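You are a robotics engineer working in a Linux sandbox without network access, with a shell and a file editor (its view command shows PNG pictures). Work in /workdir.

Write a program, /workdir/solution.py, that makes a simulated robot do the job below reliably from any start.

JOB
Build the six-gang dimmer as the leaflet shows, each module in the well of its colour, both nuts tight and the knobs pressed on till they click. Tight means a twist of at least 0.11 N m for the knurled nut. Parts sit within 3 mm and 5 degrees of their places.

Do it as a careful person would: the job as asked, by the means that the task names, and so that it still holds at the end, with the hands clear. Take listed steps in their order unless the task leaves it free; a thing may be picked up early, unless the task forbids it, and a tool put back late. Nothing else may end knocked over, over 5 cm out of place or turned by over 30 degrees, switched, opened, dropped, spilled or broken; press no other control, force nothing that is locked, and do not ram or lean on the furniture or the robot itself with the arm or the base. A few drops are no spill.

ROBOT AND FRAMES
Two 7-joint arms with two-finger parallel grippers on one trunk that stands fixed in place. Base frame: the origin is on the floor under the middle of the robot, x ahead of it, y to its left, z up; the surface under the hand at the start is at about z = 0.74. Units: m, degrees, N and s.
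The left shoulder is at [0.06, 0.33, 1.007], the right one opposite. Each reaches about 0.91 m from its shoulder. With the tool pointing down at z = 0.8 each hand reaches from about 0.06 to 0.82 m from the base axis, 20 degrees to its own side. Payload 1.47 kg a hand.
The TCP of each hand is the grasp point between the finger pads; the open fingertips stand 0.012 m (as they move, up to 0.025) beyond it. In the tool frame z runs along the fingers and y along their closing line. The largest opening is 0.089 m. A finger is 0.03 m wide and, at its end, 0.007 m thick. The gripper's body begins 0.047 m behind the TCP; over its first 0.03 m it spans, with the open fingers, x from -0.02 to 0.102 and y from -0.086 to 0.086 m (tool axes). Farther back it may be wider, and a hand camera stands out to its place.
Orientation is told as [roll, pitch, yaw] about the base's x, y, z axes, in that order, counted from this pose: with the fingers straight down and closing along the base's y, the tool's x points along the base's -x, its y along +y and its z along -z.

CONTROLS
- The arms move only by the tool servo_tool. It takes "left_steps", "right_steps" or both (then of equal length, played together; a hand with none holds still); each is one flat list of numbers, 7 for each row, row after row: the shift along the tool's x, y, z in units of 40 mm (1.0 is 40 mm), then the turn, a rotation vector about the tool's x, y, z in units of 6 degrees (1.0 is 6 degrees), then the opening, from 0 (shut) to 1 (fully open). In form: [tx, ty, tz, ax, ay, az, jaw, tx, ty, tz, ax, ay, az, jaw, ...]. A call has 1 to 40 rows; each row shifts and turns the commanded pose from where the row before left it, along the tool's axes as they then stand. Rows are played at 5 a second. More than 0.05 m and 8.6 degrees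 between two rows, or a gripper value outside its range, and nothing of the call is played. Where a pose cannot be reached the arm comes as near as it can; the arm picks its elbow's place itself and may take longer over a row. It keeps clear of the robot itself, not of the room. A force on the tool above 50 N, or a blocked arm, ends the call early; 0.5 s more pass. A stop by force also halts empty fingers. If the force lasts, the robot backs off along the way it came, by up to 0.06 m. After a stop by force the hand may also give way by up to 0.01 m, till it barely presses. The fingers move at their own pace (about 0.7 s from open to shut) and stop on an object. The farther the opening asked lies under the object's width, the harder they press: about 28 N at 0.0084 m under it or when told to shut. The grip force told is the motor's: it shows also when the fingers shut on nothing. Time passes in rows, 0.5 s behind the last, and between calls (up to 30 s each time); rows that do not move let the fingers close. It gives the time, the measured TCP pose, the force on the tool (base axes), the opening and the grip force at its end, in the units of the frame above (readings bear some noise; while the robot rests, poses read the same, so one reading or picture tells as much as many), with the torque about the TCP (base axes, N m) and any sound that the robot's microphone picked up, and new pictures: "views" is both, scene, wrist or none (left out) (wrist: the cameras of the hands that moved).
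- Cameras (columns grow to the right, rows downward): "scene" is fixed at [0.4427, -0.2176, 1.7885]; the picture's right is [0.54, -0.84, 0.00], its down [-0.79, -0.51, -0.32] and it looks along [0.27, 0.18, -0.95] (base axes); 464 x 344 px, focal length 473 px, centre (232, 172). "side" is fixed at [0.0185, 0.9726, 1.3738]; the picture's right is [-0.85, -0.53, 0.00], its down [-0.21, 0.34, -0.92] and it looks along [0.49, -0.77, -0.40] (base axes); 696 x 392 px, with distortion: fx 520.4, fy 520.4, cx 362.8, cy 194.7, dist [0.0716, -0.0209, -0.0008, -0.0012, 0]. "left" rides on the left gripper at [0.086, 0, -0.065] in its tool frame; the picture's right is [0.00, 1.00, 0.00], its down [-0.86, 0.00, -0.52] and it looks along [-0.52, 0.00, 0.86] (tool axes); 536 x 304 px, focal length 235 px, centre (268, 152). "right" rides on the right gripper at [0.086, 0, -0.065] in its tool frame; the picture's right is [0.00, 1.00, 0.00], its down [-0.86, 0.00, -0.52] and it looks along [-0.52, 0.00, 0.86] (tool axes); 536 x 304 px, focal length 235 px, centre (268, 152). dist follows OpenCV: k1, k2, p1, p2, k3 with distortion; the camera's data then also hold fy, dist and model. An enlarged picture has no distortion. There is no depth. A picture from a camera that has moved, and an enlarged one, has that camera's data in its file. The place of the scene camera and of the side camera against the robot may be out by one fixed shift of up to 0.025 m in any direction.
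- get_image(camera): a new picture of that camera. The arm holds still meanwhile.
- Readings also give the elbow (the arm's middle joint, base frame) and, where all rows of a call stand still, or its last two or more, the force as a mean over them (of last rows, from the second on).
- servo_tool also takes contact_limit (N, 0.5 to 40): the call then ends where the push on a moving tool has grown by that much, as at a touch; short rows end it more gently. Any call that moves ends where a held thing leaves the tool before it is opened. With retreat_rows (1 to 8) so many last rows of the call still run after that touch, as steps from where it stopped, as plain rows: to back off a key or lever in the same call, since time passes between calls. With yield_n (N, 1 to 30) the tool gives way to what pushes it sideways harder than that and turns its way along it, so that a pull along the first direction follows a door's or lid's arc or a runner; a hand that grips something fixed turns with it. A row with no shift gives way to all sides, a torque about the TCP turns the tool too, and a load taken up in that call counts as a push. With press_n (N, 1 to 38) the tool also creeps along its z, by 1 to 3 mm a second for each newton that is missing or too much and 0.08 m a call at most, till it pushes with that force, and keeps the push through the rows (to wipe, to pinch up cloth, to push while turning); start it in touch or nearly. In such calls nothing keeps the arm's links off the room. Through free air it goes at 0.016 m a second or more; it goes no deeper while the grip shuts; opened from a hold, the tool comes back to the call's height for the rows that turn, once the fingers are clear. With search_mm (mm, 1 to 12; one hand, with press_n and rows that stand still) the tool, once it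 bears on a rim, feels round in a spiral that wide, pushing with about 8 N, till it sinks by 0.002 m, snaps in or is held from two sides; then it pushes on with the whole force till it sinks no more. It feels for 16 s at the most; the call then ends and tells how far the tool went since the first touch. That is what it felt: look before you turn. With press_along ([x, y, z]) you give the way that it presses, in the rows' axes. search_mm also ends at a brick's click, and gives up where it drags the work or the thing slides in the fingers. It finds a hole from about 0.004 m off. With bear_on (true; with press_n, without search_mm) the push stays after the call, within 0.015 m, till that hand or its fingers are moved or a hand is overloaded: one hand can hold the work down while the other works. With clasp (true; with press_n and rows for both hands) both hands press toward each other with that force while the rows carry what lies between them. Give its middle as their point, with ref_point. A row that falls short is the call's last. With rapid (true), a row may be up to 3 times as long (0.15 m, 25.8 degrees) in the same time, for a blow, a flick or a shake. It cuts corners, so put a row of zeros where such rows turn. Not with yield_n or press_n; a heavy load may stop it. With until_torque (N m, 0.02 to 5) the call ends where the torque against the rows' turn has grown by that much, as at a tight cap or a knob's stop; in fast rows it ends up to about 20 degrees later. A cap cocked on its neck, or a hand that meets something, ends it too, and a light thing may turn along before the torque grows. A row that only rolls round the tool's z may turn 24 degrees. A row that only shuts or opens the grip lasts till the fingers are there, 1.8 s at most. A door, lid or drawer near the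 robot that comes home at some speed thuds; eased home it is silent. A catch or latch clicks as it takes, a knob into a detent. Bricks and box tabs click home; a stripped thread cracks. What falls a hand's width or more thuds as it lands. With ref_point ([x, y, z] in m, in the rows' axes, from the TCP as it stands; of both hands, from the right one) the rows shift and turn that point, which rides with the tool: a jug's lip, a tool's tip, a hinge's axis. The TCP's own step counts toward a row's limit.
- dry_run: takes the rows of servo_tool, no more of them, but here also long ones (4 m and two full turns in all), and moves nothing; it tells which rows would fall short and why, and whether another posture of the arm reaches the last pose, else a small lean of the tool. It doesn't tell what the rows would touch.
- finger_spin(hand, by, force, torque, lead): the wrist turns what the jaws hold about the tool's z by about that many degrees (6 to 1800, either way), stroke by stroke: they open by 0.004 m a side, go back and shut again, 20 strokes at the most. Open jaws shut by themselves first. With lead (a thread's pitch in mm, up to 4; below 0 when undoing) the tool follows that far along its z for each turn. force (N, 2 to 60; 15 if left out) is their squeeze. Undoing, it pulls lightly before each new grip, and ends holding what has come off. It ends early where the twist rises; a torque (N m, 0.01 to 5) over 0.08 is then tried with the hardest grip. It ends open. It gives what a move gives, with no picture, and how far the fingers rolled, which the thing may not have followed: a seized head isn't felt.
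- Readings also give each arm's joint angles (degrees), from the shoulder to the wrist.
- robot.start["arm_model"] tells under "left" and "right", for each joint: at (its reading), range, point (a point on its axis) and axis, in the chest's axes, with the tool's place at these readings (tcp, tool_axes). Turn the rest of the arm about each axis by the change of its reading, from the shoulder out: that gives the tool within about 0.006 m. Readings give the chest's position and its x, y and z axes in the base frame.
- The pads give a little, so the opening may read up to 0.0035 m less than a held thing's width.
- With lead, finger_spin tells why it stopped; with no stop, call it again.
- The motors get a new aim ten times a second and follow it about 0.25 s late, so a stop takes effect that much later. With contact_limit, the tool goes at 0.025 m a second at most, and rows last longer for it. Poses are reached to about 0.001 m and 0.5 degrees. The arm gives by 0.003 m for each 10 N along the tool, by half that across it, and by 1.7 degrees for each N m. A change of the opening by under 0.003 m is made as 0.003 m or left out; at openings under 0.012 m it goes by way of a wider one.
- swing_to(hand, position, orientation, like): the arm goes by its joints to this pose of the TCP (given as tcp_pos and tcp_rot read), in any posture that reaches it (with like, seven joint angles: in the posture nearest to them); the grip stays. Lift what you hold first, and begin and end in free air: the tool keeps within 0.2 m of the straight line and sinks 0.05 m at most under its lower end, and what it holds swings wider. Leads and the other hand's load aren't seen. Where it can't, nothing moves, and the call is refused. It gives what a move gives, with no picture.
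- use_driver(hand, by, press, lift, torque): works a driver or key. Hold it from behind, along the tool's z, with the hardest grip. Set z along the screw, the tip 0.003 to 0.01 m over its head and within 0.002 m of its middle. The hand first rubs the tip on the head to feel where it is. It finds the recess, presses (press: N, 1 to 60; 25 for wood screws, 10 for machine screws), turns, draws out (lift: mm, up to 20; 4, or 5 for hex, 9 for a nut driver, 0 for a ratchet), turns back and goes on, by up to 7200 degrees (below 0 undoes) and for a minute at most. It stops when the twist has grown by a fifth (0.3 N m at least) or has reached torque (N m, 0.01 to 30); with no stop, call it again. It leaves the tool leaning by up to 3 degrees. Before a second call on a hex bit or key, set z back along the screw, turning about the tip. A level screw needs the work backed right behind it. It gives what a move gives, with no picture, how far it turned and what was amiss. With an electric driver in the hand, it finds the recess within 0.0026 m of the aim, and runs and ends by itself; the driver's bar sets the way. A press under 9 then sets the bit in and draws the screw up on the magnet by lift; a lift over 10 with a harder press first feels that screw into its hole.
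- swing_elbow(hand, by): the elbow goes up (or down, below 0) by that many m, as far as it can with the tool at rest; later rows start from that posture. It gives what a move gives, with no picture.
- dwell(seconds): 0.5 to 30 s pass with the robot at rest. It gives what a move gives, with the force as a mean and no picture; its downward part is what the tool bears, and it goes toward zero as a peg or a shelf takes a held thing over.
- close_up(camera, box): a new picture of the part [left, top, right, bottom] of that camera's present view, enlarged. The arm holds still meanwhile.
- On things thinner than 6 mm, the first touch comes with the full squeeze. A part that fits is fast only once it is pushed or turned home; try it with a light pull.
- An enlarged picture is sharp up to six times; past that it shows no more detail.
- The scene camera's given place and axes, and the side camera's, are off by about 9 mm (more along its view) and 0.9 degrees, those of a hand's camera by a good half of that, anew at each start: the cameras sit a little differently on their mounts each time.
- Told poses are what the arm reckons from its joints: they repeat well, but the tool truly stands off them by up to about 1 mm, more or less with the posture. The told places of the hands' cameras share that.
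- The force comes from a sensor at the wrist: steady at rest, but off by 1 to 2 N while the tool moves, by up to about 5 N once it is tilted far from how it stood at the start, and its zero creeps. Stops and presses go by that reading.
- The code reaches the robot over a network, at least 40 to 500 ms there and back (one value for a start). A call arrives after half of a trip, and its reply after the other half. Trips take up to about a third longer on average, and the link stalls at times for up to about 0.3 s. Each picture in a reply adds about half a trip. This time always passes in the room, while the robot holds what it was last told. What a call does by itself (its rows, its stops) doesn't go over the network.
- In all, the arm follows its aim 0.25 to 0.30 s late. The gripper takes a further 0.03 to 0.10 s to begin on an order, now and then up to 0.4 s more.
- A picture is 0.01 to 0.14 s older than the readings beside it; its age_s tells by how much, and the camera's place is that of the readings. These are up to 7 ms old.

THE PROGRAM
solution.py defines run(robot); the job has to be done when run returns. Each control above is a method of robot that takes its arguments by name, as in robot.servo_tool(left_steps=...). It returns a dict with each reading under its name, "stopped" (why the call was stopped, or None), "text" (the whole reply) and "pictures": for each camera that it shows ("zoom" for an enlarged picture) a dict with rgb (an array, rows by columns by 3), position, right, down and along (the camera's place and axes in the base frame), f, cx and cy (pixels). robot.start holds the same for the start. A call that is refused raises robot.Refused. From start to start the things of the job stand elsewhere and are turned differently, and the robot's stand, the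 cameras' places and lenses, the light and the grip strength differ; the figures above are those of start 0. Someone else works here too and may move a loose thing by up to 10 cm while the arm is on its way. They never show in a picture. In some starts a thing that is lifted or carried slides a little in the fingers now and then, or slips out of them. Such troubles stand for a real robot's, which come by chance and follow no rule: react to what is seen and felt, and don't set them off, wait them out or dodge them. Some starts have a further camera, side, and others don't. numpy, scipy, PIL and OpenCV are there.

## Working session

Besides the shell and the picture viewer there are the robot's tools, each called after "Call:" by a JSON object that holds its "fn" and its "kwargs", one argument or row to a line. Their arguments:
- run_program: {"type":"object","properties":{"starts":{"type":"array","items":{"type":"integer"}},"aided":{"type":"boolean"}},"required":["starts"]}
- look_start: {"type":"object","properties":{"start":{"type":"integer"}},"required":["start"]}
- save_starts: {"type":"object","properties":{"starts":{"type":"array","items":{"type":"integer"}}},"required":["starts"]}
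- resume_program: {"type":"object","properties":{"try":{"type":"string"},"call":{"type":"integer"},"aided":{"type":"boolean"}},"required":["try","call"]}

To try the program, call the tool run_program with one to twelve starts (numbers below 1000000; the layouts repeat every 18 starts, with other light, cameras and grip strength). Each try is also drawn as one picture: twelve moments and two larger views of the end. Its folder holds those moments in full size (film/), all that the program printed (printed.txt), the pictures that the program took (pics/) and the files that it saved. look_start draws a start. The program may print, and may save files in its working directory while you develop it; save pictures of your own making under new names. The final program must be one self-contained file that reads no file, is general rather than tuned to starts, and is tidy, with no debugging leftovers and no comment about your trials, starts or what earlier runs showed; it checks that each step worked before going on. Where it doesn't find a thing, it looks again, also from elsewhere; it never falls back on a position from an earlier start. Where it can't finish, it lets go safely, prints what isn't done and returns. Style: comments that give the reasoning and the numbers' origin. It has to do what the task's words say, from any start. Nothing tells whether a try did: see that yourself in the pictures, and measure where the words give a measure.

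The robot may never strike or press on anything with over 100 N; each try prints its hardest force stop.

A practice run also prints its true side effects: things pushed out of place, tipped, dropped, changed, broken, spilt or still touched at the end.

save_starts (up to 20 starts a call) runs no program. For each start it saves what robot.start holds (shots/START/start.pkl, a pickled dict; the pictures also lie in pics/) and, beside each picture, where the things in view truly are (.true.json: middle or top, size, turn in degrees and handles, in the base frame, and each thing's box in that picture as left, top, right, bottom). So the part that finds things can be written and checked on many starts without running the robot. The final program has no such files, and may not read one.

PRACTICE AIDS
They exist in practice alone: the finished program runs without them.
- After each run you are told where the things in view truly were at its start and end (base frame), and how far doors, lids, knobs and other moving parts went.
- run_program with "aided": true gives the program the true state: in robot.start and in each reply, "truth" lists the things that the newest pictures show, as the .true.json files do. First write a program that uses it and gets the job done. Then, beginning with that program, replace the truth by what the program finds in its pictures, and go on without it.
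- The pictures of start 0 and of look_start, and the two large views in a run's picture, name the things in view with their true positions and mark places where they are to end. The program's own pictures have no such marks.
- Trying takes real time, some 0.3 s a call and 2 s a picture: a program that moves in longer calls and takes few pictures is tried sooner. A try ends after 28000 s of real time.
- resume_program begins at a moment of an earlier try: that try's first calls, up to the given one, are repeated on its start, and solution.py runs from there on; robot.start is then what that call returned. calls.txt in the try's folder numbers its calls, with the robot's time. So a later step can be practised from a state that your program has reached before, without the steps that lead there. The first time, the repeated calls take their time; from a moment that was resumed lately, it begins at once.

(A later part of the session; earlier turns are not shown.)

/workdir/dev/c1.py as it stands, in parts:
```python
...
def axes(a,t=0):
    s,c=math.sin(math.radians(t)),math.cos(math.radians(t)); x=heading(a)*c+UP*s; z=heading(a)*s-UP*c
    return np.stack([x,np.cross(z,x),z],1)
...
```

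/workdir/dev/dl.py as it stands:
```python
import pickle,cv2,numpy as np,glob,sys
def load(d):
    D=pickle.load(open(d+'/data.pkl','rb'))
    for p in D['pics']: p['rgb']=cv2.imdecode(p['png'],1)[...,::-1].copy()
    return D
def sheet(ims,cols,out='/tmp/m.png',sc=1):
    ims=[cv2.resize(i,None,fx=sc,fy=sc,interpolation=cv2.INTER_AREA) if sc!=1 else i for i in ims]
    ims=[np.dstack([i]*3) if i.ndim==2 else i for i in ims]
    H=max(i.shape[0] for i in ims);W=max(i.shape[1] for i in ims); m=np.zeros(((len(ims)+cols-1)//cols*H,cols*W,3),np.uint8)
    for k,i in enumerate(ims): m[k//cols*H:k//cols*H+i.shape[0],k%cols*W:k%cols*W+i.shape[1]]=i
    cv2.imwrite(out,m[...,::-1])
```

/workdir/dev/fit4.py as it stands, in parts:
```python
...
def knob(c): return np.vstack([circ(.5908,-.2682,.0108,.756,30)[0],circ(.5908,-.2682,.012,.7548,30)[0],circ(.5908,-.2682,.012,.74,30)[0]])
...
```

```bash
cd /workdir/dev; python - <<'E'
from dl import *
from c1 import axes
from scipy.spatial.transform import Rotation as Ro
np.set_printoptions(precision=1,suppress=True,linewidth=200)
an=np.radians(31.08)
for s in (1,2,6):
    D=load(f'../runs/019_start{s}'); Ms=[];os=[]
    for p in D['pics']:
        t,R=p['tcp']; C=np.stack([p['right'],p['down'],p['along']],1); Ms.append(R.T@C); os.append(R.T@(p['position']-t))
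    M=Ro.from_matrix(Ms).mean().as_matrix(); o=np.mean(os,0); print(np.degrees(np.arctan2(-M[0,2],M[2,2])),o*1000,'rot diff',(Ro.from_matrix(M).inv()*Ro.from_matrix(Ms)).as_rotvec(degrees=True).std(0)*100)
    for p in D['pics']:
        if p['tag']!='survey': continue
        t,R=p['tcp']; c=np.round(t,2); C=np.stack([p['right'],p['down'],p['along']],1); Rc=C@M.T; tp=p['position']-Rc@o
        print(p['hand'][0],(t-c)*1000,(tp-c)*1000,Ro.from_matrix(R@axes(0,31).T).as_rotvec(degrees=True)*10,Ro.from_matrix(Rc@axes(0,31).T).as_rotvec(degrees=True)*10)
E
```

```text
31.117152052657723 [ 86.1   0.1 -64.6] rot diff [7.4 6.6 5.8]
l [-0.1  0.1  0.2] [ 0.1 -0.1  0.4] [-0. -1. -1.] [ 0.1 -1.7 -1.2]
l [-0.6  0.5 -0.4] [-0.9  0.4  0.1] [-0.9 -0.   0.5] [-0.7  0.1  0.3]
l [ 0.5  1.3 -0.3] [0.3 1.  0.1] [-0.9  1.   0.5] [-0.6  0.   0. ]
l [0.2 0.4 0.1] [0.1 0.  0.7] [-0.9 -0.   0.5] [-0.9 -0.1 -0.2]
r [-0.2 -0.1 -0.1] [-0.2 -0.1 -0.5] [-0.  0. -1.] [ 0.2  0.  -0.8]
r [ 0.  -0.5  0.1] [-0.4 -0.8 -0.2] [ 1.7 -2.   2. ] [ 1.7 -2.   2.1]
r [-0.4  3.1  0.1] [-0.7  2.8 -0. ] [ 0.9  1.  -0.5] [ 1.5  0.9 -0.8]
r [ 0.1 -1.6 -0.5] [-0.1 -1.7 -0.7] [ 0. -4.  3.] [-0.1 -3.1  3. ]
31.16727241068193 [ 86.   -0.1 -64.6] rot diff [ 4.8  5.6 10.9]
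l [ 0.  -0.4  0. ] [-0.7  0.1  0.1] [-0.  1.  1.] [-0.4  0.9 -0.3]
l [-0.2  0.5 -0.4] [-0.1  0.2  0.3] [-0.  0. -1.] [-0.2 -0.3 -1.2]
l [-1.1  0.2  0.3] [-0.7  0.7  0.2] [-0.  0. -1.] [-0.2 -0.1 -0.8]
l [-0.2 -0.3 -0.3] [-0.2 -0.3  0.1] [-0.  0. -1.] [-0.2 -0.2 -1.2]
r [ 0.2 -0.4 -0.4] [-0.2 -0.4 -0.2] [-1.7 -0.  -0. ] [-2.2  0.2 -0.5]
r [0.  2.1 0.2] [-0.6  1.8 -0.1] [-0.9 -1.  -0.5] [-1.1 -0.6 -0.8]
r [-0.5  1.6 -0.2] [-0.9  1.1 -0.6] [-2.6  1.   0.5] [-2.7  1.   0.5]
r [-1.   1.6 -0.3] [-1.1  1.2 -0.7] [-1.7 -0.   1. ] [-2.4  0.8  0.8]
31.1382809479173 [ 85.9  -0.1 -64.6] rot diff [5.7 4.5 4.2]
l [ 0.2  0.4 -0.1] [-0.1  0.4  0.5] [-1.7  0.  -2. ] [-1.4 -0.2 -1.8]
l [-0.2  0.7  0.6] [-0.3  0.7  1.1] [-0.9 -2.  -0.5] [-0.3 -1.9 -0.5]
l [ 0.4  0.9 -0.3] [0.2 0.8 0.3] [-0.9 -1.  -0.5] [-0.1 -1.3 -0.5]
l [ 0.7 -0.7 -0.1] [ 0.5 -0.6  0.4] [ 0. -2.  0.] [ 0.  -1.4 -0.3]
r [0.  0.2 0.1] [-0.7  0.1 -0.3] [-0.  0. -1.] [ 0.3  0.6 -0.6]
r [0.5 0.  0.6] [-0.2  0.7 -0. ] [ 0.9  1.  -1.5] [ 1.   1.1 -1.1]
r [ 0.3 -1.1 -1.3] [-0.  -1.2 -1.6] [-0.  0. -1.] [-0.  -0.  -1.1]
r [-0.3  0.3 -0.1] [-0.8  0.2 -0.3] [-0.  0. -1.] [ 0.  -0.1 -0.9]
```

```bash
cd /workdir/src; cat > a_geom.py <<'E'
import math

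import cv2
import numpy as np
from scipy import ndimage
from scipy.optimize import least_squares
from scipy.spatial.transform import Rotation

UP = np.array([0.0, 0.0, 1.0])
TABLE = 0.74
LATTICE = np.array([(x, y, 0.0) for y in (-0.03, 0.03) for x in (-0.0355, 0.0, 0.0355)])
STUDS = np.array([(-0.061, 0.0, 0.0), (0.061, 0.0, 0.0)])
HUES = {"red": (-25, 15), "gold": (25, 62), "green": (80, 165), "blue": (195, 255)}
CAMERA_PLACE = np.array([0.086, 0.0, -0.0646])
CAMERA_PITCH = 31.1


def wrap(angle, period=360):
    return (angle + period / 2) % period - period / 2


def heading(angle):
    return np.array([math.cos(math.radians(angle)), math.sin(math.radians(angle)), 0.0])


def turn(angle):
    """Rotation about the vertical."""
    return np.column_stack([heading(angle), heading(angle + 90), UP])


def tool_axes(facing, lean=0.0):
    """The tool's axes with its camera side toward `facing` and its fingers leaning that way."""
    sin, cos = math.sin(math.radians(lean)), math.cos(math.radians(lean))
    x, z = heading(facing) * cos + UP * sin, heading(facing) * sin - UP * cos
    return np.column_stack([x, np.cross(z, x), z])


def fingertip(width):
    """How far the tips stand beyond the TCP: each finger swings on a 55 mm link."""
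    return 0.0301 - 0.06 + math.sqrt(0.055 ** 2 - (width / 2 - 0.009) ** 2) + 0.06 - 0.06


class View:
    """A picture of a hand camera; the arm's mount correction is applied whenever it is used."""

    def __init__(self, picture, arm):
        self.arm = arm
        self.rgb = picture["rgb"].astype(np.float32)
        self.told_place = np.array(picture["position"], float)
        axes = np.column_stack([picture[key] for key in ("right", "down", "along")])
        self.told_axes = Rotation.from_matrix(axes).as_matrix()
        self.focal = picture["f"]
        self.centre = np.array([picture["cx"], picture["cy"]]) - 0.5

    def camera(self, mount=None):
        mount = self.arm.mount if mount is None else mount
        return (self.told_place + self.told_axes @ mount[:3],
                self.told_axes @ Rotation.from_rotvec(mount[3:]).as_matrix())

    def project(self, points, mount=None):
        place, axes = self.camera(mount)
        local = (np.asarray(points) - place) @ axes
        return self.centre + self.focal * local[..., :2] / np.maximum(local[..., 2:], 1e-3)

    def sample(self, image, pixels, outside=None):
        pixels = pixels.astype(np.float32)
        border = cv2.BORDER_REPLICATE if outside is None else cv2.BORDER_CONSTANT
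        return cv2.remap(image, pixels[..., 0], pixels[..., 1], cv2.INTER_LINEAR,
                         borderMode=border, borderValue=outside or 0)

    def plan(self, image, grid, height):
        """The image as it would look from straight above if all of it lay at that height."""
        return self.sample(image.astype(np.float32), self.project(grid.points(height)), 0)

    def brightness(self):
        return cv2.GaussianBlur(self.rgb.mean(2), (0, 0), 0.6)

    def colour(self, name):
        """Saturation of the pixels of that hue; the offset keeps grain in the dark from counting."""
        hue, saturation, value = cv2.split(cv2.cvtColor(cv2.GaussianBlur(self.rgb, (0, 0), 0.6), cv2.COLOR_RGB2HSV))
        low, high = HUES[name]
        return saturation * value / (value + 15) * ((hue - low) % 360 < high - low)


class Grid:
    """Square cells over a part of the table; arrays on it are indexed [x, y]."""

    def __init__(self, low, high, cell):
        self.low, self.cell = np.array(low[:2], float), cell
        self.shape = tuple(np.round((np.array(high[:2]) - self.low) / cell).astype(int) + 1)
        self.xy = self.low + cell * np.moveaxis(np.indices(self.shape), 0, -1)

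    def points(self, height):
        return np.dstack([self.xy, np.full(self.shape, height)])

    def place(self, index, height=TABLE):
        return np.append(self.low + self.cell * np.asarray(index), height)

    def read(self, array, points):
        index = np.round((np.asarray(points)[..., :2] - self.low) / self.cell).astype(int)
        index = np.clip(index, 0, np.array(self.shape) - 1)
        return array[index[..., 0], index[..., 1]]

    def shifted(self, array, offset):
        """The array's values at `offset` from each cell."""
        move = np.float32([[1, 0, -offset[1] / self.cell], [0, 1, -offset[0] / self.cell]])
        return cv2.warpAffine(array, move, self.shape[::-1])

    def blur(self, array, sigma):
        return cv2.GaussianBlur(array.astype(np.float32), (0, 0), sigma / self.cell)

    def disc(self, diameter):
        size = 2 * round(diameter / self.cell / 2) + 1
        return cv2.getStructuringElement(cv2.MORPH_ELLIPSE, (size, size))

    def peaks(self, score, threshold, apart):
        top = (score >= cv2.dilate(score, self.disc(2 * apart))) & (score > threshold)
        return np.argwhere(top)


BENCH = Grid((0.30, -0.70), (1.06, 0.64), 0.002)
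E
python - <<'E'
import math
for w in (0,0.018,0.038,0.0888): print(0.0591+0.055*math.cos(math.asin((w/2-0.009)/0.055))+0.061-0.15, math.sqrt(0.055**2-(w/2-0.009)**2)-0.0299)
E
sed -i 's/return 0.0301 - 0.06 + math.sqrt(0.055 \*\* 2 - (width \/ 2 - 0.009) \*\* 2) + 0.06 - 0.06/return math.sqrt(0.055 ** 2 - (width \/ 2 - 0.009) ** 2) - 0.03/' a_geom.py
cd ../dev; cat > t_s1.py <<'E'
import sys; sys.path.insert(0,'../src')
from a_geom import *; from dl import *
class A: mount=np.zeros(6)
ims=[]
for s in (6,2):
    D=load(f'../runs/019_start{s}'); V=[View(p,A) for p in D['pics'] if p['tag']=='survey']
    lo=np.full(BENCH.shape,9.,np.float32); K=np.zeros(BENCH.shape,np.float32)
    for v in V:
        b=v.brightness(); ok=np.ones(b.shape,np.float32); cv2.fillConvexPoly(ok,np.int32([[225,175],[311,175],[400,304],[136,304]]),0)
        t=np.percentile(b[ok>0],30); P=v.plan(b/t,BENCH,TABLE); val=v.plan(ok,BENCH,TABLE)>0.99
        lo[val]=np.minimum(lo,P)[val]
        P=v.plan(b/t,BENCH,0.756); val=v.plan(ok,BENCH,0.756)>0.99
        d=np.sort([BENCH.shifted(P,heading(a)*0.007)-BENCH.shifted(P,heading(a)*0.016) for a in range(0,360,30)],0)[2]
        K=np.maximum(K,d*cv2.erode(val.astype(np.uint8),BENCH.disc(0.02)))
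    ims+=[np.clip(lo*90,0,255).astype(np.uint8)[::-1,::-1],np.clip(K*200,0,255).astype(np.uint8)[::-1,::-1]]
sheet(ims,2)
E
python t_s1.py
```

```text
0.02435863986500214 0.024358639865002144
0.02510000000000001 0.0251
0.02418326913195984 0.024183269131959843
0.012193229859444155 0.012193229859444144
```

View /tmp/m.png

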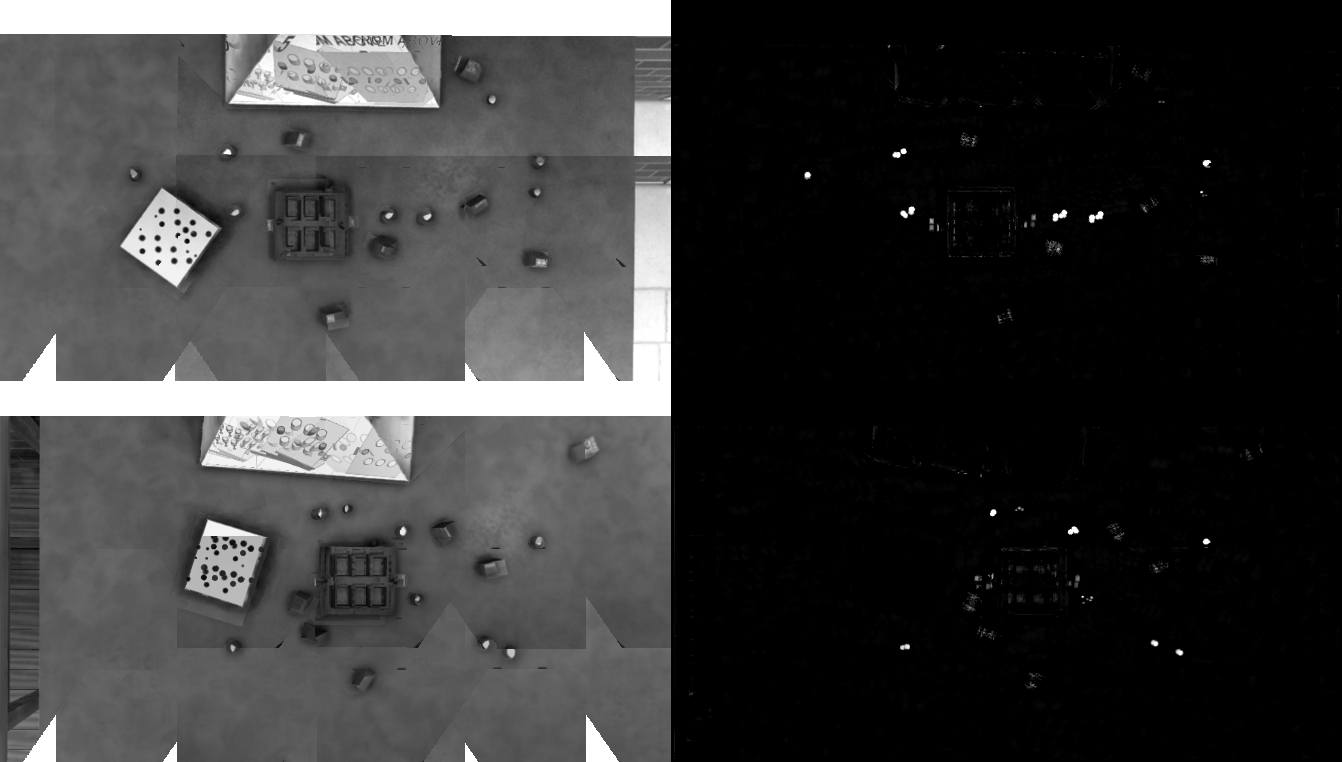

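```bash
cd /workdir/src; cat > b_vision.py <<'E'
from a_geom import *


def rectangle(size_x, size_y, centre):
    return np.array([(1, 1, 0), (1, -1, 0), (-1, -1, 0), (-1, 1, 0)]) * (size_x / 2, size_y / 2, 0) + centre


def circle(diameter, centre):
    return np.array([heading(angle) for angle in range(0, 360, 10)]) * diameter / 2 + centre


def colourful(view):
    rgb = cv2.GaussianBlur(view.rgb, (0, 0), 0.6)
    return (rgb.max(2) - rgb.min(2)) / 100


def pale(view):
    return cv2.GaussianBlur(np.sort(view.rgb, 2)[..., 1], (0, 0), 0.6) / 100


def bright(view):
    return view.brightness() / 100


def dark(view):
    return -bright(view)


def golden(view):
    rgb = cv2.GaussianBlur(view.rgb, (0, 0), 0.6)
    tint = (rgb[..., 1] - rgb[..., 2]) / (rgb[..., 1] + 15)
    return np.clip(np.maximum(tint / 0.3, (rgb[..., 1] - 200) / 40), 0, 1)


MODULE_DOTS = [(x, y, 0.03) for x in (-0.007, 0, 0.007) for y in (-0.014, 0.014)]
SHAPES = {
    "box": ([rectangle(0.018, 0.028, well) for well in LATTICE], colourful),
    "module": ([rectangle(0.018, 0.018, (0, 0, 0.03))] + [circle(0.0045, dot) for dot in MODULE_DOTS], pale),
    "knob": ([circle(0.0212, (0, 0, 0.016))], bright),
    "nut": ([np.vstack([circle(d, (0, 0, z)) for d, z in ((0.018, 0), (0.018, 0.009), (0.012, 0.0125))])], golden),
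    "plate": ([circle(0.0125, hole) for hole in LATTICE] + [circle(0.0062, hole) for hole in STUDS], dark),
}


class Pose:
    """Where a thing is: the place of its origin and its axes as columns."""

    def __init__(self, place, axes=np.eye(3)):
        self.place, self.axes = np.array(place, float), axes

    def __call__(self, points):
        return self.place + np.asarray(points) @ self.axes.T

    def __matmul__(self, other):
        return Pose(self(other.place), self.axes @ other.axes)

    def inverse(self):
        return Pose(-self.axes.T @ self.place, self.axes.T)

    def nudged(self, change):
        """Shifted by change[:3] and turned about its origin by the rotation vector change[3:]."""
        return Pose(self.place + change[:3], Rotation.from_rotvec(change[3:]).as_matrix() @ self.axes)

    @property
    def yaw(self):
        return math.degrees(math.atan2(self.axes[1, 0], self.axes[0, 0]))

    @property
    def tilt(self):
        return math.degrees(math.acos(min(1.0, self.axes[2, 2])))


def outline(view, pieces, pose, spacing):
    """Points along the outlines of convex pieces as the view sees them, with their outward normals in the picture."""
    points, normals = [], []
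    for piece in pieces:
        pixels = view.project(pose(piece))
        hull = cv2.convexHull(pixels.astype(np.float32), returnPoints=False)[:, 0]
        sides = np.roll(pixels[hull], -1, 0) - pixels[hull]
        lengths = np.linalg.norm(sides, axis=1)
        ends = np.cumsum(lengths)
        count = max(10, int(ends[-1] / spacing))
        along = (np.arange(count) + 0.5) * ends[-1] / count
        side = np.searchsorted(ends, along)
        share = ((ends[side] - along) / lengths[side])[:, None]
        points.append(piece[hull[side]] * share + piece[np.roll(hull, -1)[side]] * (1 - share))
        normals.append(sides[side, ::-1] * (1, -1) / lengths[side, None])
    return np.vstack(points), np.vstack(normals)


def match_edges(view, image, pieces, pose, reach):
    """For each outline point, the nearby place where the image falls most steeply outward."""
    scale = view.focal / np.linalg.norm(pose.place - view.camera()[0])
    points, normals = outline(view, pieces, pose, 0.002 * scale)
    pixels = view.project(pose(points))
    span = math.ceil(max(2.0, reach * scale)) + 1
    steps = np.arange(-span, span + 0.1, 0.5)
    lines = pixels[:, None] + steps[:, None] * normals[:, None]
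    profile = sum(view.sample(image, lines + k * normals[:, None, ::-1] * (1, -1)) for k in (-1, 0, 1)) / 3
    fall, steps = profile[:, :-2] - profile[:, 2:], steps[1:-1]
    best = np.clip(np.argmax(fall * np.exp(-0.5 * (steps / span) ** 2), 1), 1, len(steps) - 2)
    before, peak, after = (fall[np.arange(len(best)), best + k] for k in (-1, 0, 1))
    offset = steps[best] + 0.5 * np.clip(0.5 * (before - after) / np.minimum(before - 2 * peak + after, -1e-6), -1, 1)
    inside = ((pixels > 2) & (pixels < np.array(image.shape[::-1]) - 3)).all(1)
    clear = inside & (peak > max(0.04, 0.3 * np.median(peak)))
    return points, normals, pixels + offset[:, None] * normals, clear / scale


def fit(kind, views, start, spread, mount_spread=None, reach=0.003):
    """Lay a shape's outlines on the edges in the views.

    `spread` is how far each of the six pose values may be expected to lie from `start`; with
    `mount_spread` the camera's mount is solved for as well. Gives the pose and the share of
    the outline that found an edge within 0.3 mm.
    """
    pieces, feature = SHAPES[kind]
    images = [feature(view) for view in views]
    arm = views[0].arm
    spreads = np.concatenate([spread, np.zeros(6) if mount_spread is None else mount_spread])
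    free, change, mount = spreads > 0, np.zeros(12), arm.mount
    for shrink in (1, 1, 0.5, 0.25, 0.15):
        matches = [match_edges(view, image, pieces, start.nudged(change[:6]), reach * shrink)
                   for view, image in zip(views, images)]

        def misses():
            pose = start.nudged(change[:6])
            return np.concatenate([((view.project(pose(points), mount + change[6:]) - found) * normals).sum(1) * weight
                                   for view, (points, normals, found, weight) in zip(views, matches)])

        def residuals(values):
            change[free] = values * spreads[free]
            noise = reach * shrink / 3
            miss = misses() / noise
            return np.concatenate([np.sign(miss) * np.sqrt(np.log1p(miss ** 2)), values])

        residuals(least_squares(residuals, change[free] / spreads[free], method="lm", max_nfev=200).x)
        arm.mount = mount + change[6:]
    found = np.concatenate([match[3] > 0 for match in matches])
    return start.nudged(change[:6]), np.mean(found & (abs(misses()) < 0.0003))


def find_lattice(view, score_of, height):
    """The best place and turn in this view for six marks at the wells' spacing."""
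    feature = score_of(view, height)
    best = (-np.inf, None)
    for yaw in range(0, 180, 5):
        score = np.min([BENCH.shifted(feature, mark) for mark in LATTICE @ turn(yaw).T], 0)
        index = np.unravel_index(np.argmax(score), score.shape)
        if score[index] > best[0]:
            best = (score[index], Pose(BENCH.place(index, height), turn(yaw)))
    return best


def patch_score(view, height):
    plan = view.plan(sum(view.colour(name) for name in ("red", "green", "blue")), BENCH, height)
    return BENCH.blur(plan, 0.003) - BENCH.blur(plan, 0.012)


def hole_score(view, height):
    plan = BENCH.blur(view.plan(view.brightness() / 100, BENCH, height), 0.002)
    return cv2.morphologyEx(plan, cv2.MORPH_BLACKHAT, BENCH.disc(0.02))
E
cd ../dev; cat > t_s2.py <<'E'
import sys,time; sys.path.insert(0,'../src')
from b_vision import *; from dl import *
np.set_printoptions(precision=2,suppress=True,linewidth=200)
import pickle
out={}
for s in (1,6,2):
    class L: mount=np.zeros(6)
    class R: mount=np.zeros(6)
    arms=dict(left=L,right=R)
    D=load(f'../runs/019_start{s}'); V=[View(p,arms[p['hand']]) for p in D['pics'] if p['tag']=='survey']
    t=time.time()
    r=[find_lattice(v,patch_score,0.745) for v in V]; print(s,'box',[(round(float(a),2),p.place[:2].round(3).tolist(),round(p.yaw)) for a,p in r if a>0.03],time.time()-t)
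    r2=[find_lattice(v,hole_score,0.778) for v in V]; print('plate',[(round(float(a),2),p.place[:2].round(3).tolist(),round(p.yaw)) for a,p in r2])
    if s==2: continue
    for h in arms:
        B=[View(p,arms[h]) for p in D['pics'] if p['tag']=='box' and p['hand']==h]
        t=time.time()
        sing=[fit('box',[v],find_lattice(v,patch_score,0.745)[1],[.01,.01,0,0,0,.1]) for v in B]
        print(h,[(p.place[:2].round(4).tolist(),round(p.yaw,1),round(float(q),2)) for p,q in sing],time.time()-t)
E
python t_s2.py
```

```text
1 box [(0.18, [0.61, 0.032], 90), (0.18, [0.616, 0.032], 90), (0.03, [0.67, 0.31], 75), (0.17, [0.616, 0.026], 90), (0.08, [0.912, -0.652], 5), (0.21, [0.614, 0.018], 90)] 1.1129605770111084
plate [(1.83, [0.624, 0.312], 75), (0.22, [0.884, 0.19], 90), (2.12, [0.622, 0.308], 75), (1.81, [0.622, 0.31], 75), (0.06, [0.574, -0.092], 100), (0.17, [0.882, -0.652], 90), (0.16, [0.878, -0.028], 90), (0.16, [0.594, -0.012], 0)]
left [([0.6134, 0.0228], 90.6, 0.35), ([0.6126, 0.0219], 90.9, 0.33), ([0.611, 0.0173], 90.2, 0.32), ([0.6118, 0.0163], 90.3, 0.43), ([0.6126, 0.0217], 90.7, 0.28), ([0.608, 0.0242], 90.3, 0.38), ([0.6084, 0.0229], 90.3, 0.37)] 1.3334500789642334
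right [([0.6139, 0.0222], 90.6, 0.27), ([0.6136, 0.0219], 91.8, 0.14), ([0.6141, 0.0153], 90.6, 0.16), ([0.6131, 0.0143], 90.6, 0.18), ([0.616, 0.0217], 90.9, 0.19), ([0.6068, 0.0253], 90.6, 0.18), ([0.6074, 0.0243], 90.6, 0.18)] 1.254399299621582
6 box [(0.14, [0.604, 0.03], 90), (0.08, [0.618, 0.03], 90), (0.21, [0.614, 0.024], 90), (0.06, [0.914, -0.658], 0), (0.09, [0.618, 0.01], 95), (0.19, [0.622, 0.014], 90)] 0.9832429885864258
plate [(1.83, [0.582, 0.288], 55), (0.13, [0.858, 0.142], 90), (0.16, [0.86, 0.11], 90), (1.63, [0.582, 0.286], 55), (0.11, [0.35, -0.486], 50), (0.1, [0.91, -0.654], 15), (0.13, [0.656, 0.024], 160), (0.18, [0.568, 0.014], 90)]
left [([0.6106, 0.0218], 90.1, 0.4), ([0.6099, 0.0205], 90.1, 0.37), ([0.6092, 0.0193], 89.8, 0.34), ([0.6096, 0.019], 89.9, 0.43), ([0.6106, 0.021], 89.9, 0.3), ([0.6088, 0.0223], 89.9, 0.44), ([0.6094, 0.0217], 90.0, 0.41)] 1.1261565685272217
right [([0.6169, 0.0207], 89.8, 0.37), ([0.615, 0.0202], 89.9, 0.26), ([0.6115, 0.0132], 89.7, 0.17), ([0.6108, 0.0118], 90.0, 0.21), ([0.6178, 0.0207], 90.2, 0.19), ([0.6063, 0.0292], 90.1, 0.17), ([0.6084, 0.0273], 90.0, 0.17)] 1.2539103031158447
2 box [(0.12, [0.702, 0.166], 70), (0.18, [0.668, -0.074], 90), (0.17, [0.66, -0.076], 90), (0.2, [0.666, -0.078], 90), (0.2, [0.668, -0.082], 90), (0.19, [0.668, -0.078], 90)] 1.0361104011535645
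plate [(0.88, [0.684, 0.188], 75), (1.7, [0.694, 0.19], 70), (0.21, [0.748, 0.166], 75), (0.76, [0.684, 0.178], 75), (0.3, [0.636, -0.096], 5), (0.24, [0.678, -0.096], 90), (1.43, [0.694, 0.182], 75), (0.21, [0.612, -0.09], 90)]
```

```bash
cd /workdir/src; python - <<'E'
s=open('b_vision.py').read()
a=s.index('def fit(kind'); b=s.index('def find_lattice')
s=s[:a]+'''def fit(kind, view, start, spread, reach=0.003):
    """Lay a shape's outlines on the edges in the view.

    `spread` is how far each of the six pose values may be expected to lie from `start` (0 holds
    it fixed). Gives the pose and the share of the outline that has an edge within 0.3 mm.
    """
    pieces, feature = SHAPES[kind]
    image, spread = feature(view), np.array(spread, float)
    values = np.zeros(6)
    for shrink in (1, 1, 0.5, 0.25, 0.15):
        points, normals, found, weight = match_edges(view, image, pieces, start.nudged(values * spread), reach * shrink)

        def misses(values):
            return ((view.project(start.nudged(values * spread)(points)) - found) * normals).sum(1) * weight

        def residuals(values):
            # Cauchy's loss, so that an edge that is hidden or mistaken has little say.
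            miss = misses(values) / (reach * shrink / 3)
            return np.append(np.sign(miss) * np.sqrt(np.log1p(miss ** 2)), values)

        values = least_squares(residuals, values, method="lm", max_nfev=100).x
    return start.nudged(values * spread), np.mean((weight > 0) & (abs(misses(values)) < 0.0003))


def solve_mount(sightings, box):
    """The camera's mount error and the box's pose that explain all (view, pose seen) pairs best."""
    corners = np.vstack(SHAPES["box"][0])
    seen = [view.project(pose(corners)) for view, pose in sightings]
    spread = np.array([0.01] * 3 + [0.02] * 3 + [0.02, 0.02, 0.001, 0, 0, 0.1])

    def residuals(values):
        mount, change = np.split(values * spread, 2)
        misses = [(view.project(box.nudged(change)(corners), mount) - pixels) / view.focal
                  * np.linalg.norm(view.told_place - box.place) for (view, _), pixels in zip(sightings, seen)]
        return np.append(np.ravel(misses) / 0.001, values)

    solution = least_squares(residuals, np.zeros(12), loss="soft_l1", f_scale=0.5)
    mount, change = np.split(solution.x * spread, 2)
    return mount, box.nudged(change), 0.001 * np.sqrt(np.mean(solution.fun[:-12] ** 2))


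'''+s[b:]
open('b_vision.py','w').write(s)
E
cd ../dev; cat > t_s2.py <<'E'
import sys,time; sys.path.insert(0,'../src')
from b_vision import *; from dl import *
np.set_printoptions(precision=2,suppress=True,linewidth=200)
def draw(v,kind,pose,img=None):
    im=(v.rgb if img is None else img).clip(0,255).astype(np.uint8).copy(); P,N=outline(v,SHAPES[kind][0],pose,5)
    for u in v.project(pose(P)): cv2.circle(im,(int(u[0]*16),int(u[1]*16)),12,(0,255,255),-1,cv2.LINE_AA,4)
    return im
def calib(s,verbose=True):
    class L: mount=np.zeros(6)
    class R: mount=np.zeros(6)
    arms=dict(left=L,right=R); D=load(f'../runs/019_start{s}'); ims=[]
    for h in arms:
        B=[View(p,arms[h]) for p in D['pics'] if p['tag']=='box' and p['hand']==h]
        sing=[fit('box',v,find_lattice(v,patch_score,0.745)[1],[.01,.01,.01,.02,.02,.1]) for v in B]
        ims+=[draw(v,'box',p) for v,(p,q) in zip(B,sing)]
        m,box,rms=solve_mount([(v,p) for v,(p,q) in zip(B,sing)],Pose([*sing[0][0].place[:2],0.745],turn(sing[0][0].yaw))); arms[h].mount=m
        if verbose:
            print(s,h,'q',np.array([q for p,q in sing]),'mount',m[:3]*1000,np.degrees(m[3:]),'box',box.place*1000,round(box.yaw,2),'rms',round(rms*1000,2))
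            print('   ',[((p.place-box.place)*1000).round(1).tolist() for p,q in [fit('box',v,box,[.01,.01,.01,0,0,.1]) for v in B]])
    return D,arms,ims
if __name__=='__main__':
    for s in (1,6): D,arms,ims=calib(s)
    sheet(ims[:6],3)
E
python t_s2.py
```

```text
1 left q [0.71 0.79 0.82 0.84 0.87 0.75 0.75] mount [ 0.01  0.68 -5.27] [-0.28  0.73  0.33] box [609.77  20.34 744.71] 90.13 rms 0.15
    [[0.0, 0.1, -0.7], [0.2, 0.1, -0.1], [-0.5, -0.5, 0.7], [-0.1, -0.4, 0.5], [0.0, 0.1, 0.3], [0.0, -0.3, -0.6], [-0.1, -0.2, 0.1]]
1 right q [0.66 0.76 0.78 0.86 0.84 0.94 0.84] mount [ -0.16   2.74 -10.33] [-0.51  0.03  0.34] box [609.84  19.77 743.53] 90.21 rms 0.11
    [[-0.0, 0.2, -0.6], [0.1, -0.1, -0.2], [0.2, -0.2, 0.2], [-0.0, -0.1, 0.1], [-0.0, -0.1, 0.1], [0.1, 0.1, 0.1], [-0.1, 0.0, 0.2]]
6 left q [0.86 0.92 0.87 0.88 0.97 0.88 0.83] mount [-0.97  0.52 -4.32] [-0.04  0.44 -0.02] box [609.23  20.72 744.03] 90.11 rms 0.1
    [[0.1, 0.0, -0.6], [-0.1, 0.1, -0.1], [-0.2, -0.5, 0.5], [-0.1, 0.1, 0.0], [0.1, 0.1, 0.1], [-0.1, -0.2, -0.4], [0.1, -0.1, -0.0]]
6 right q [0.85 0.86 0.84 0.91 0.94 0.93 0.86] mount [-2.4   2.85 -6.18] [-0.82 -0.16 -0.  ] box [609.13  20.12 743.65] 89.85 rms 0.18
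    [[0.2, -0.2, -1.0], [-0.1, 0.0, -0.1], [0.2, -0.3, 0.3], [0.2, 0.0, 0.8], [0.0, -0.0, 0.0], [-0.2, 0.2, -0.2], [0.1, -0.2, 0.0]]
```

View /tmp/m.png

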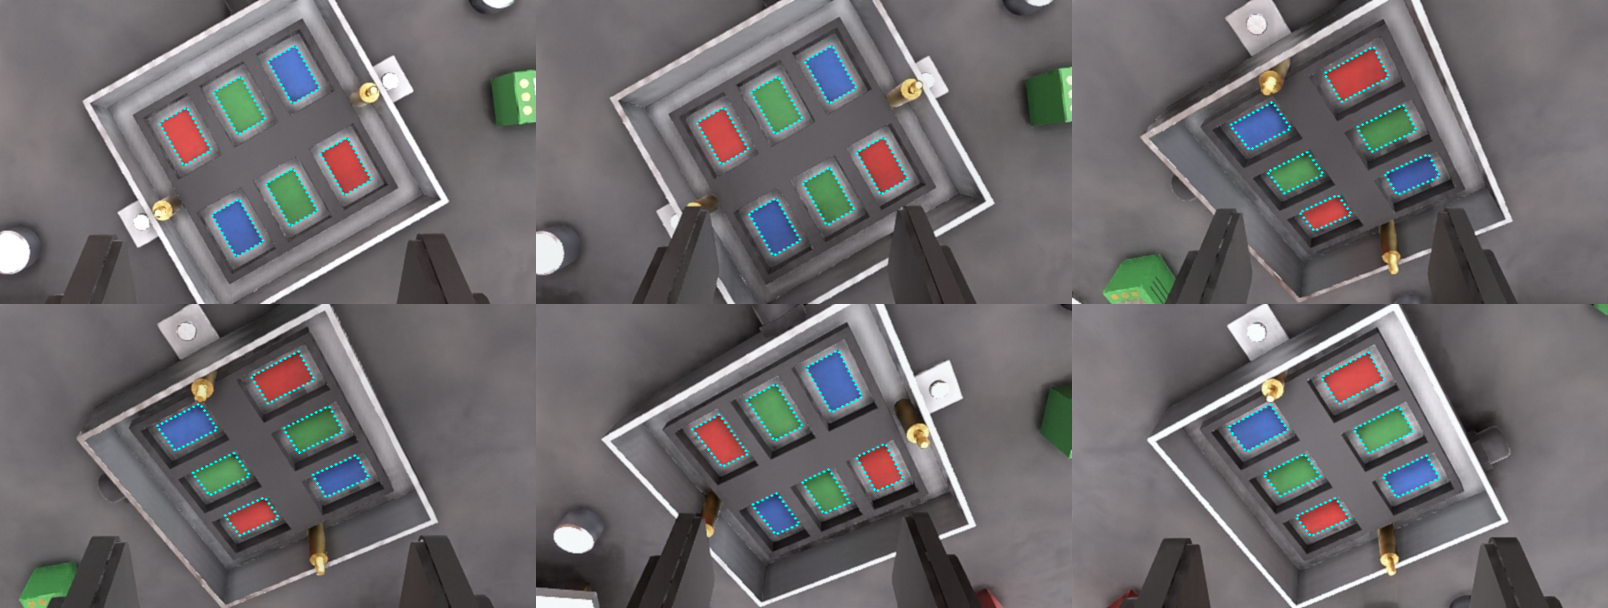

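```bash
cd /workdir/src; cat > c_detect.py <<'E'
from b_vision import *


class Part:
    """A loose part on the table: a module (with its colour), a nut or a knob."""

    def __init__(self, kind, pose, colour=None, slant=0.0):
        self.kind, self.pose, self.colour, self.slant = kind, pose, colour, slant

    @property
    def place(self):
        return self.pose.place


def apart(one, other):
    return math.hypot(one[0] - other[0], one[1] - other[1])


def blobs(mask, smallest, largest):
    """Middles of the patches of a bench mask whose area (m2) lies in that range."""
    _, _, stats, middles = cv2.connectedComponentsWithStats(mask.astype(np.uint8))
    return [BENCH.place(middle[::-1]) for middle, area in zip(middles[1:], stats[1:, 4] * BENCH.cell ** 2)
            if smallest < area < largest]


def match_module(view, saturation, near, bottom=TABLE):
    """Score and pose of a module's top: a coloured face with a pale square and six gold dots."""
    grid = Grid(near - 0.04, near + 0.04, 0.001)
    plan = view.plan(saturation, grid, bottom + 0.03)
    cells = Grid((-0.024, -0.024), (0.024, 0.024), 0.001).xy
    best = (-np.inf, None)
    for yaw in range(0, 180, 5):
        x, y = np.moveaxis(abs(cells @ turn(yaw)[:2, :2]), -1, 0)
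        marks = (np.maximum(x, y) < 0.009) | (np.hypot(np.minimum(x, abs(x - 0.007)), y - 0.014) < 0.0022)
        face = (x < 0.0135) & (y < 0.019) & ~marks
        score = cv2.matchTemplate(plan, np.float32(face / face.sum() - marks / marks.sum()), cv2.TM_CCORR)
        index = np.unravel_index(np.argmax(score), score.shape)
        if score[index] > best[0]:
            best = (score[index], Pose(grid.place(np.add(index, 24), bottom), turn(yaw)))
    return best


def sheets(view):
    """Where the view shows something large and bright, such as the leaflet, rather than the dark table."""
    plan = view.plan(view.contrast(), BENCH, TABLE)
    mask = cv2.morphologyEx(np.uint8(plan > 1.45), cv2.MORPH_CLOSE, BENCH.disc(0.008))
    mask = cv2.morphologyEx(np.uint8(ndimage.binary_fill_holes(mask)), cv2.MORPH_OPEN, BENCH.disc(0.05))
    return mask > 0


def detect_parts(view):
    """The modules, nuts and knobs that stand on the table in this view."""
    found = []
    for colour in ("red", "green", "blue"):
        saturation = view.colour(colour)
        mask = cv2.morphologyEx(np.uint8(view.plan(saturation, BENCH, TABLE + 0.025) > 0.3), cv2.MORPH_CLOSE, BENCH.disc(0.016))
        for middle in blobs(mask, 5e-4, 4e-3):
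            score, pose = match_module(view, saturation, middle)
            found.append(Part("module", pose, colour)); found[-1].score=score
    mask = cv2.morphologyEx(np.uint8(view.plan(view.colour("gold"), BENCH, TABLE + 0.008) > 0.25), cv2.MORPH_CLOSE, BENCH.disc(0.01))
    mask = cv2.morphologyEx(mask, cv2.MORPH_OPEN, BENCH.disc(0.008))
    candidates = [Part("nut", Pose(middle)) for middle in blobs(mask, 1e-4, 8e-4)]
    for c in candidates: c.score=0
    plan = BENCH.blur(view.plan(view.contrast(), BENCH, TABLE + 0.016), 0.0015)
    rings = [BENCH.shifted(plan, heading(a) * 0.008) - BENCH.shifted(plan, heading(a) * 0.016) for a in range(0, 360, 30)]
    score = BENCH.blur(np.sort(rings, 0)[2], 0.002)
    for index in BENCH.peaks(score, 0.12, 0.015):
        candidates.append(Part("knob", Pose(BENCH.place(index)))); candidates[-1].score=score[tuple(index)]
    for part in candidates:
        if all(apart(part.place, other.place) > (0.026 if other.kind == "module" else 0.016) for other in found):
            found.append(part)
    camera = view.camera()[0]
    for part in found:
        part.slant = apart(part.place, camera) / (camera[2] - TABLE)
    clear = cv2.erode(np.uint8(view.plan(view.unhidden(), BENCH, TABLE + 0.015) > 0.99), BENCH.disc(0.03)) & ~sheets(view)
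    return [part for part in found if BENCH.read(clear, part.place)]
E
python - <<'E'
s=open('a_geom.py').read()
s=s.replace('''    def colour(self, name):''','''    def unhidden(self):
        """1 where the hand's own fingers cannot be in the way."""
        mask = np.ones(self.rgb.shape[:2], np.float32)
        cv2.fillConvexPoly(mask, cv2.convexHull(np.int32(self.project(self.fingers))), 0)
        return mask

    def contrast(self):
        """Brightness as a multiple of the table's, which fills the darker part of any wide view."""
        brightness = self.brightness()
        return brightness / np.percentile(brightness[self.unhidden() > 0], 30)

    def colour(self, name):''')
open('a_geom.py','w').write(s)
E
cd ../dev; cat > t_s3.py <<'E'
from t_s2 import *; from c_detect import *
def mk(p,arms,w=0.02):
    v=View(p,arms[p['hand']]); t,R=p['tcp']
    v.fingers=Pose(t,R)([(x,s*(w/2+y),z) for x in(-.016,.016) for s in(-1,1) for y,z in((0.014,0.026),(0.045,-0.04))]); return v
KIND={'dimmer module':'module','knurled nut':'nut','dimmer knob':'knob','faceplate':'plate'}
if __name__=='__main__':
  ims=[]
  for s in (1,6):
    D,arms,_=calib(s,False); T=D['pics'][-1]['truth']; T={tuple(t['centre']):t for p in D['pics'] for t in p['truth']+D['truth']}.values()
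    for p in D['pics']:
        if p['tag']=='survey':
            v=mk(p,arms); o=[]
            for d in detect_parts(v):
                t=min(T,key=lambda t:apart(t['centre'],d.place)); e=apart(t['centre'],d.place)
                o.append('%s%.2f:%s'%(d.kind[0],d.score,('%.0f'%(e*1000)+('/%.0f'%wrap(d.pose.yaw-t['yaw'],180) if d.kind=='module' else '')) if e<0.02 and KIND.get(t['name'])==d.kind else 'X%s'%d.place[:2].round(2).tolist()))
            print(' '.join(o))
        elif p['tag'] in KIND:
            k=KIND[p['tag']]; v=mk(p,arms); t=min(T,key=lambda t:apart(t['centre'],p['P']) if t['name']==p['tag'] else 9)
            st=Pose([*t['centre'][:2],0.778 if k=='plate' else TABLE],turn(t['yaw']))
            po,q=fit(k,v,st,[.005,.005,0,0,0,.1 if k in('module','plate') else 0]); po2,q2=fit(k,v,po,[.005,.005,.005,0,0,.1 if k in('module','plate') else 0])
            print('  ',k,(po.place-st.place)*1000,round(wrap(po.yaw-st.yaw),1),round(q,2),'free z',(po2.place-st.place)*1000,round(q2,2)); ims.append(draw(v,k,po))
  sheet(ims[:12],3)
E
python t_s3.py
```

```text
m0.24:1/2 n0.00:X[0.62, 0.05] k1.12:1 k0.37:X[0.61, 0.11] k0.44:1
n0.00:X[0.6, 0.05] n0.00:2 k0.56:X[0.62, 0.11] k0.13:X[0.64, 0.07] k1.25:1 k1.26:0 k0.12:X[0.93, 0.23]
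m0.32:1/0 m0.39:0/1 m0.16:1/3 m0.19:1/1 n0.00:1 k1.74:1 k1.59:0
m0.08:X[0.63, 0.08] m0.33:1/0 m0.26:1/-2 m0.19:1/1 n0.00:X[0.61, -0.05] n0.00:X[0.73, -0.26] k0.94:1 k1.00:1 k0.99:1 k0.36:X[0.61, 0.1] k0.51:1
   module [0.22 0.36 0.  ] -0.0 0.87 free z [1.47 0.56 2.44] 0.98
   plate [-0.08 -0.14  0.  ] 0.1 0.49 free z [-0.09 -0.18  0.42] 0.46
   knob [-0.44 -0.35  0.  ] 0.0 0.62 free z [ 7.23  2.57 14.75] 0.68
   knob [-0.37 -2.54  0.  ] 0.0 0.35 free z [ 2.53 -8.51 15.84] 0.82
m0.34:1/0 m0.13:X[0.7, -0.64] m0.25:1/-2 m0.16:2/1 m0.27:1/2 n0.00:1 k1.23:1 k1.28:1 k0.26:X[0.6, -0.07]
m0.29:2/0 m0.34:2/1 m0.17:2/-2 m0.19:2/1 k1.67:2 k0.42:X[0.61, -0.08] k0.12:X[0.64, -0.03] k1.79:3
m0.37:1/1 n0.00:2 n0.00:2 k0.26:X[0.7, -0.24] k1.85:4 k1.84:3 k1.81:2
m0.34:0/0 m0.23:0/-2 m0.16:1/1 m0.24:1/2 m0.24:1/2 n0.00:X[0.62, 0.1] n0.00:0 k1.21:1 k1.16:1 k0.23:X[0.61, -0.06] k0.37:4
   module [0.26 0.38 0.  ] 0.2 0.99 free z [0.72 0.79 1.22] 1.0
   module [ 0.33 -1.38  0.  ] 0.3 0.97 free z [ 0.89 -1.92  1.52] 0.97
   nut [-0.74 -0.46  0.  ] 0.0 0.55 free z [1.14 1.03 5.81] 0.61
   knob [-0.16  2.43  0.  ] 0.0 0.38 free z [ 2.69  7.98 15.34] 0.85
   knob [-0.13 -0.05  0.  ] 0.0 0.65 free z [ 5.72 -6.31 15.74] 0.76
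n0.00:X[0.62, 0.05] k0.44:X[0.61, 0.11] k0.13:X[0.64, 0.07] k0.57:3
m0.20:1/2 n0.00:X[0.6, 0.06] k0.59:X[0.62, 0.11] k1.46:0 k0.14:X[0.65, 0.07] k1.45:1 k0.16:X[0.89, 0.19]
k1.88:1 k1.83:2 k1.89:1 k1.91:1 k0.31:X[0.78, 0.05]
m0.22:1/2 n0.00:X[0.62, -0.05] k0.31:X[0.61, 0.11] k1.18:3 k1.22:2 k1.16:3 k0.47:3
   plate [-0.29  0.74  0.  ] 0.3 0.39 free z [-0.88  1.31 -0.4 ] 0.43
   knob [-0.67  0.88  0.  ] 0.0 0.97 free z [0.13 1.64 2.51] 1.0
   knob [-1.21 -1.39  0.  ] 0.0 0.35 free z [ 1.12 -7.89 16.21] 0.79
m0.29:1/-1 m0.33:1/0 m0.17:X[0.69, -0.64] m0.21:0/2 m0.29:2/2 n0.00:2 k0.25:X[0.61, -0.07] k1.03:1 k0.94:2
m0.20:1/-3 m0.30:2/2 n0.00:2 k0.47:X[0.61, -0.07] k1.76:1 k0.14:X[0.64, -0.02]
m0.21:0/2 m0.30:2/2 n0.00:3 n0.00:3 k2.20:0 k2.18:3 k1.99:1
m0.34:2/0 m0.10:X[0.63, 0.06] m0.24:1/2 m0.30:2/2 n0.00:X[0.62, -0.03] n0.00:X[0.62, 0.1] n0.00:3 k0.35:X[0.6, -0.06] k1.13:3 k1.08:1 k1.00:3
   module [-0.53 -0.09  0.  ] -0.2 0.98 free z [0.14 0.28 1.55] 0.99
   module [-0.01 -0.59  0.  ] 0.0 0.99 free z [ 0.68 -0.81  1.47] 1.0
   nut [-1.6  -0.15  0.  ] 0.0 0.48 free z [ 1.76  2.08 10.42] 0.81
   knob [0.45 2.53 0.  ] 0.0 0.35 free z [ 3.21  8.18 15.75] 0.85
   knob [-1.05  0.16  0.  ] 0.0 0.5 free z [ 4.54 -5.89 15.56] 0.82
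```

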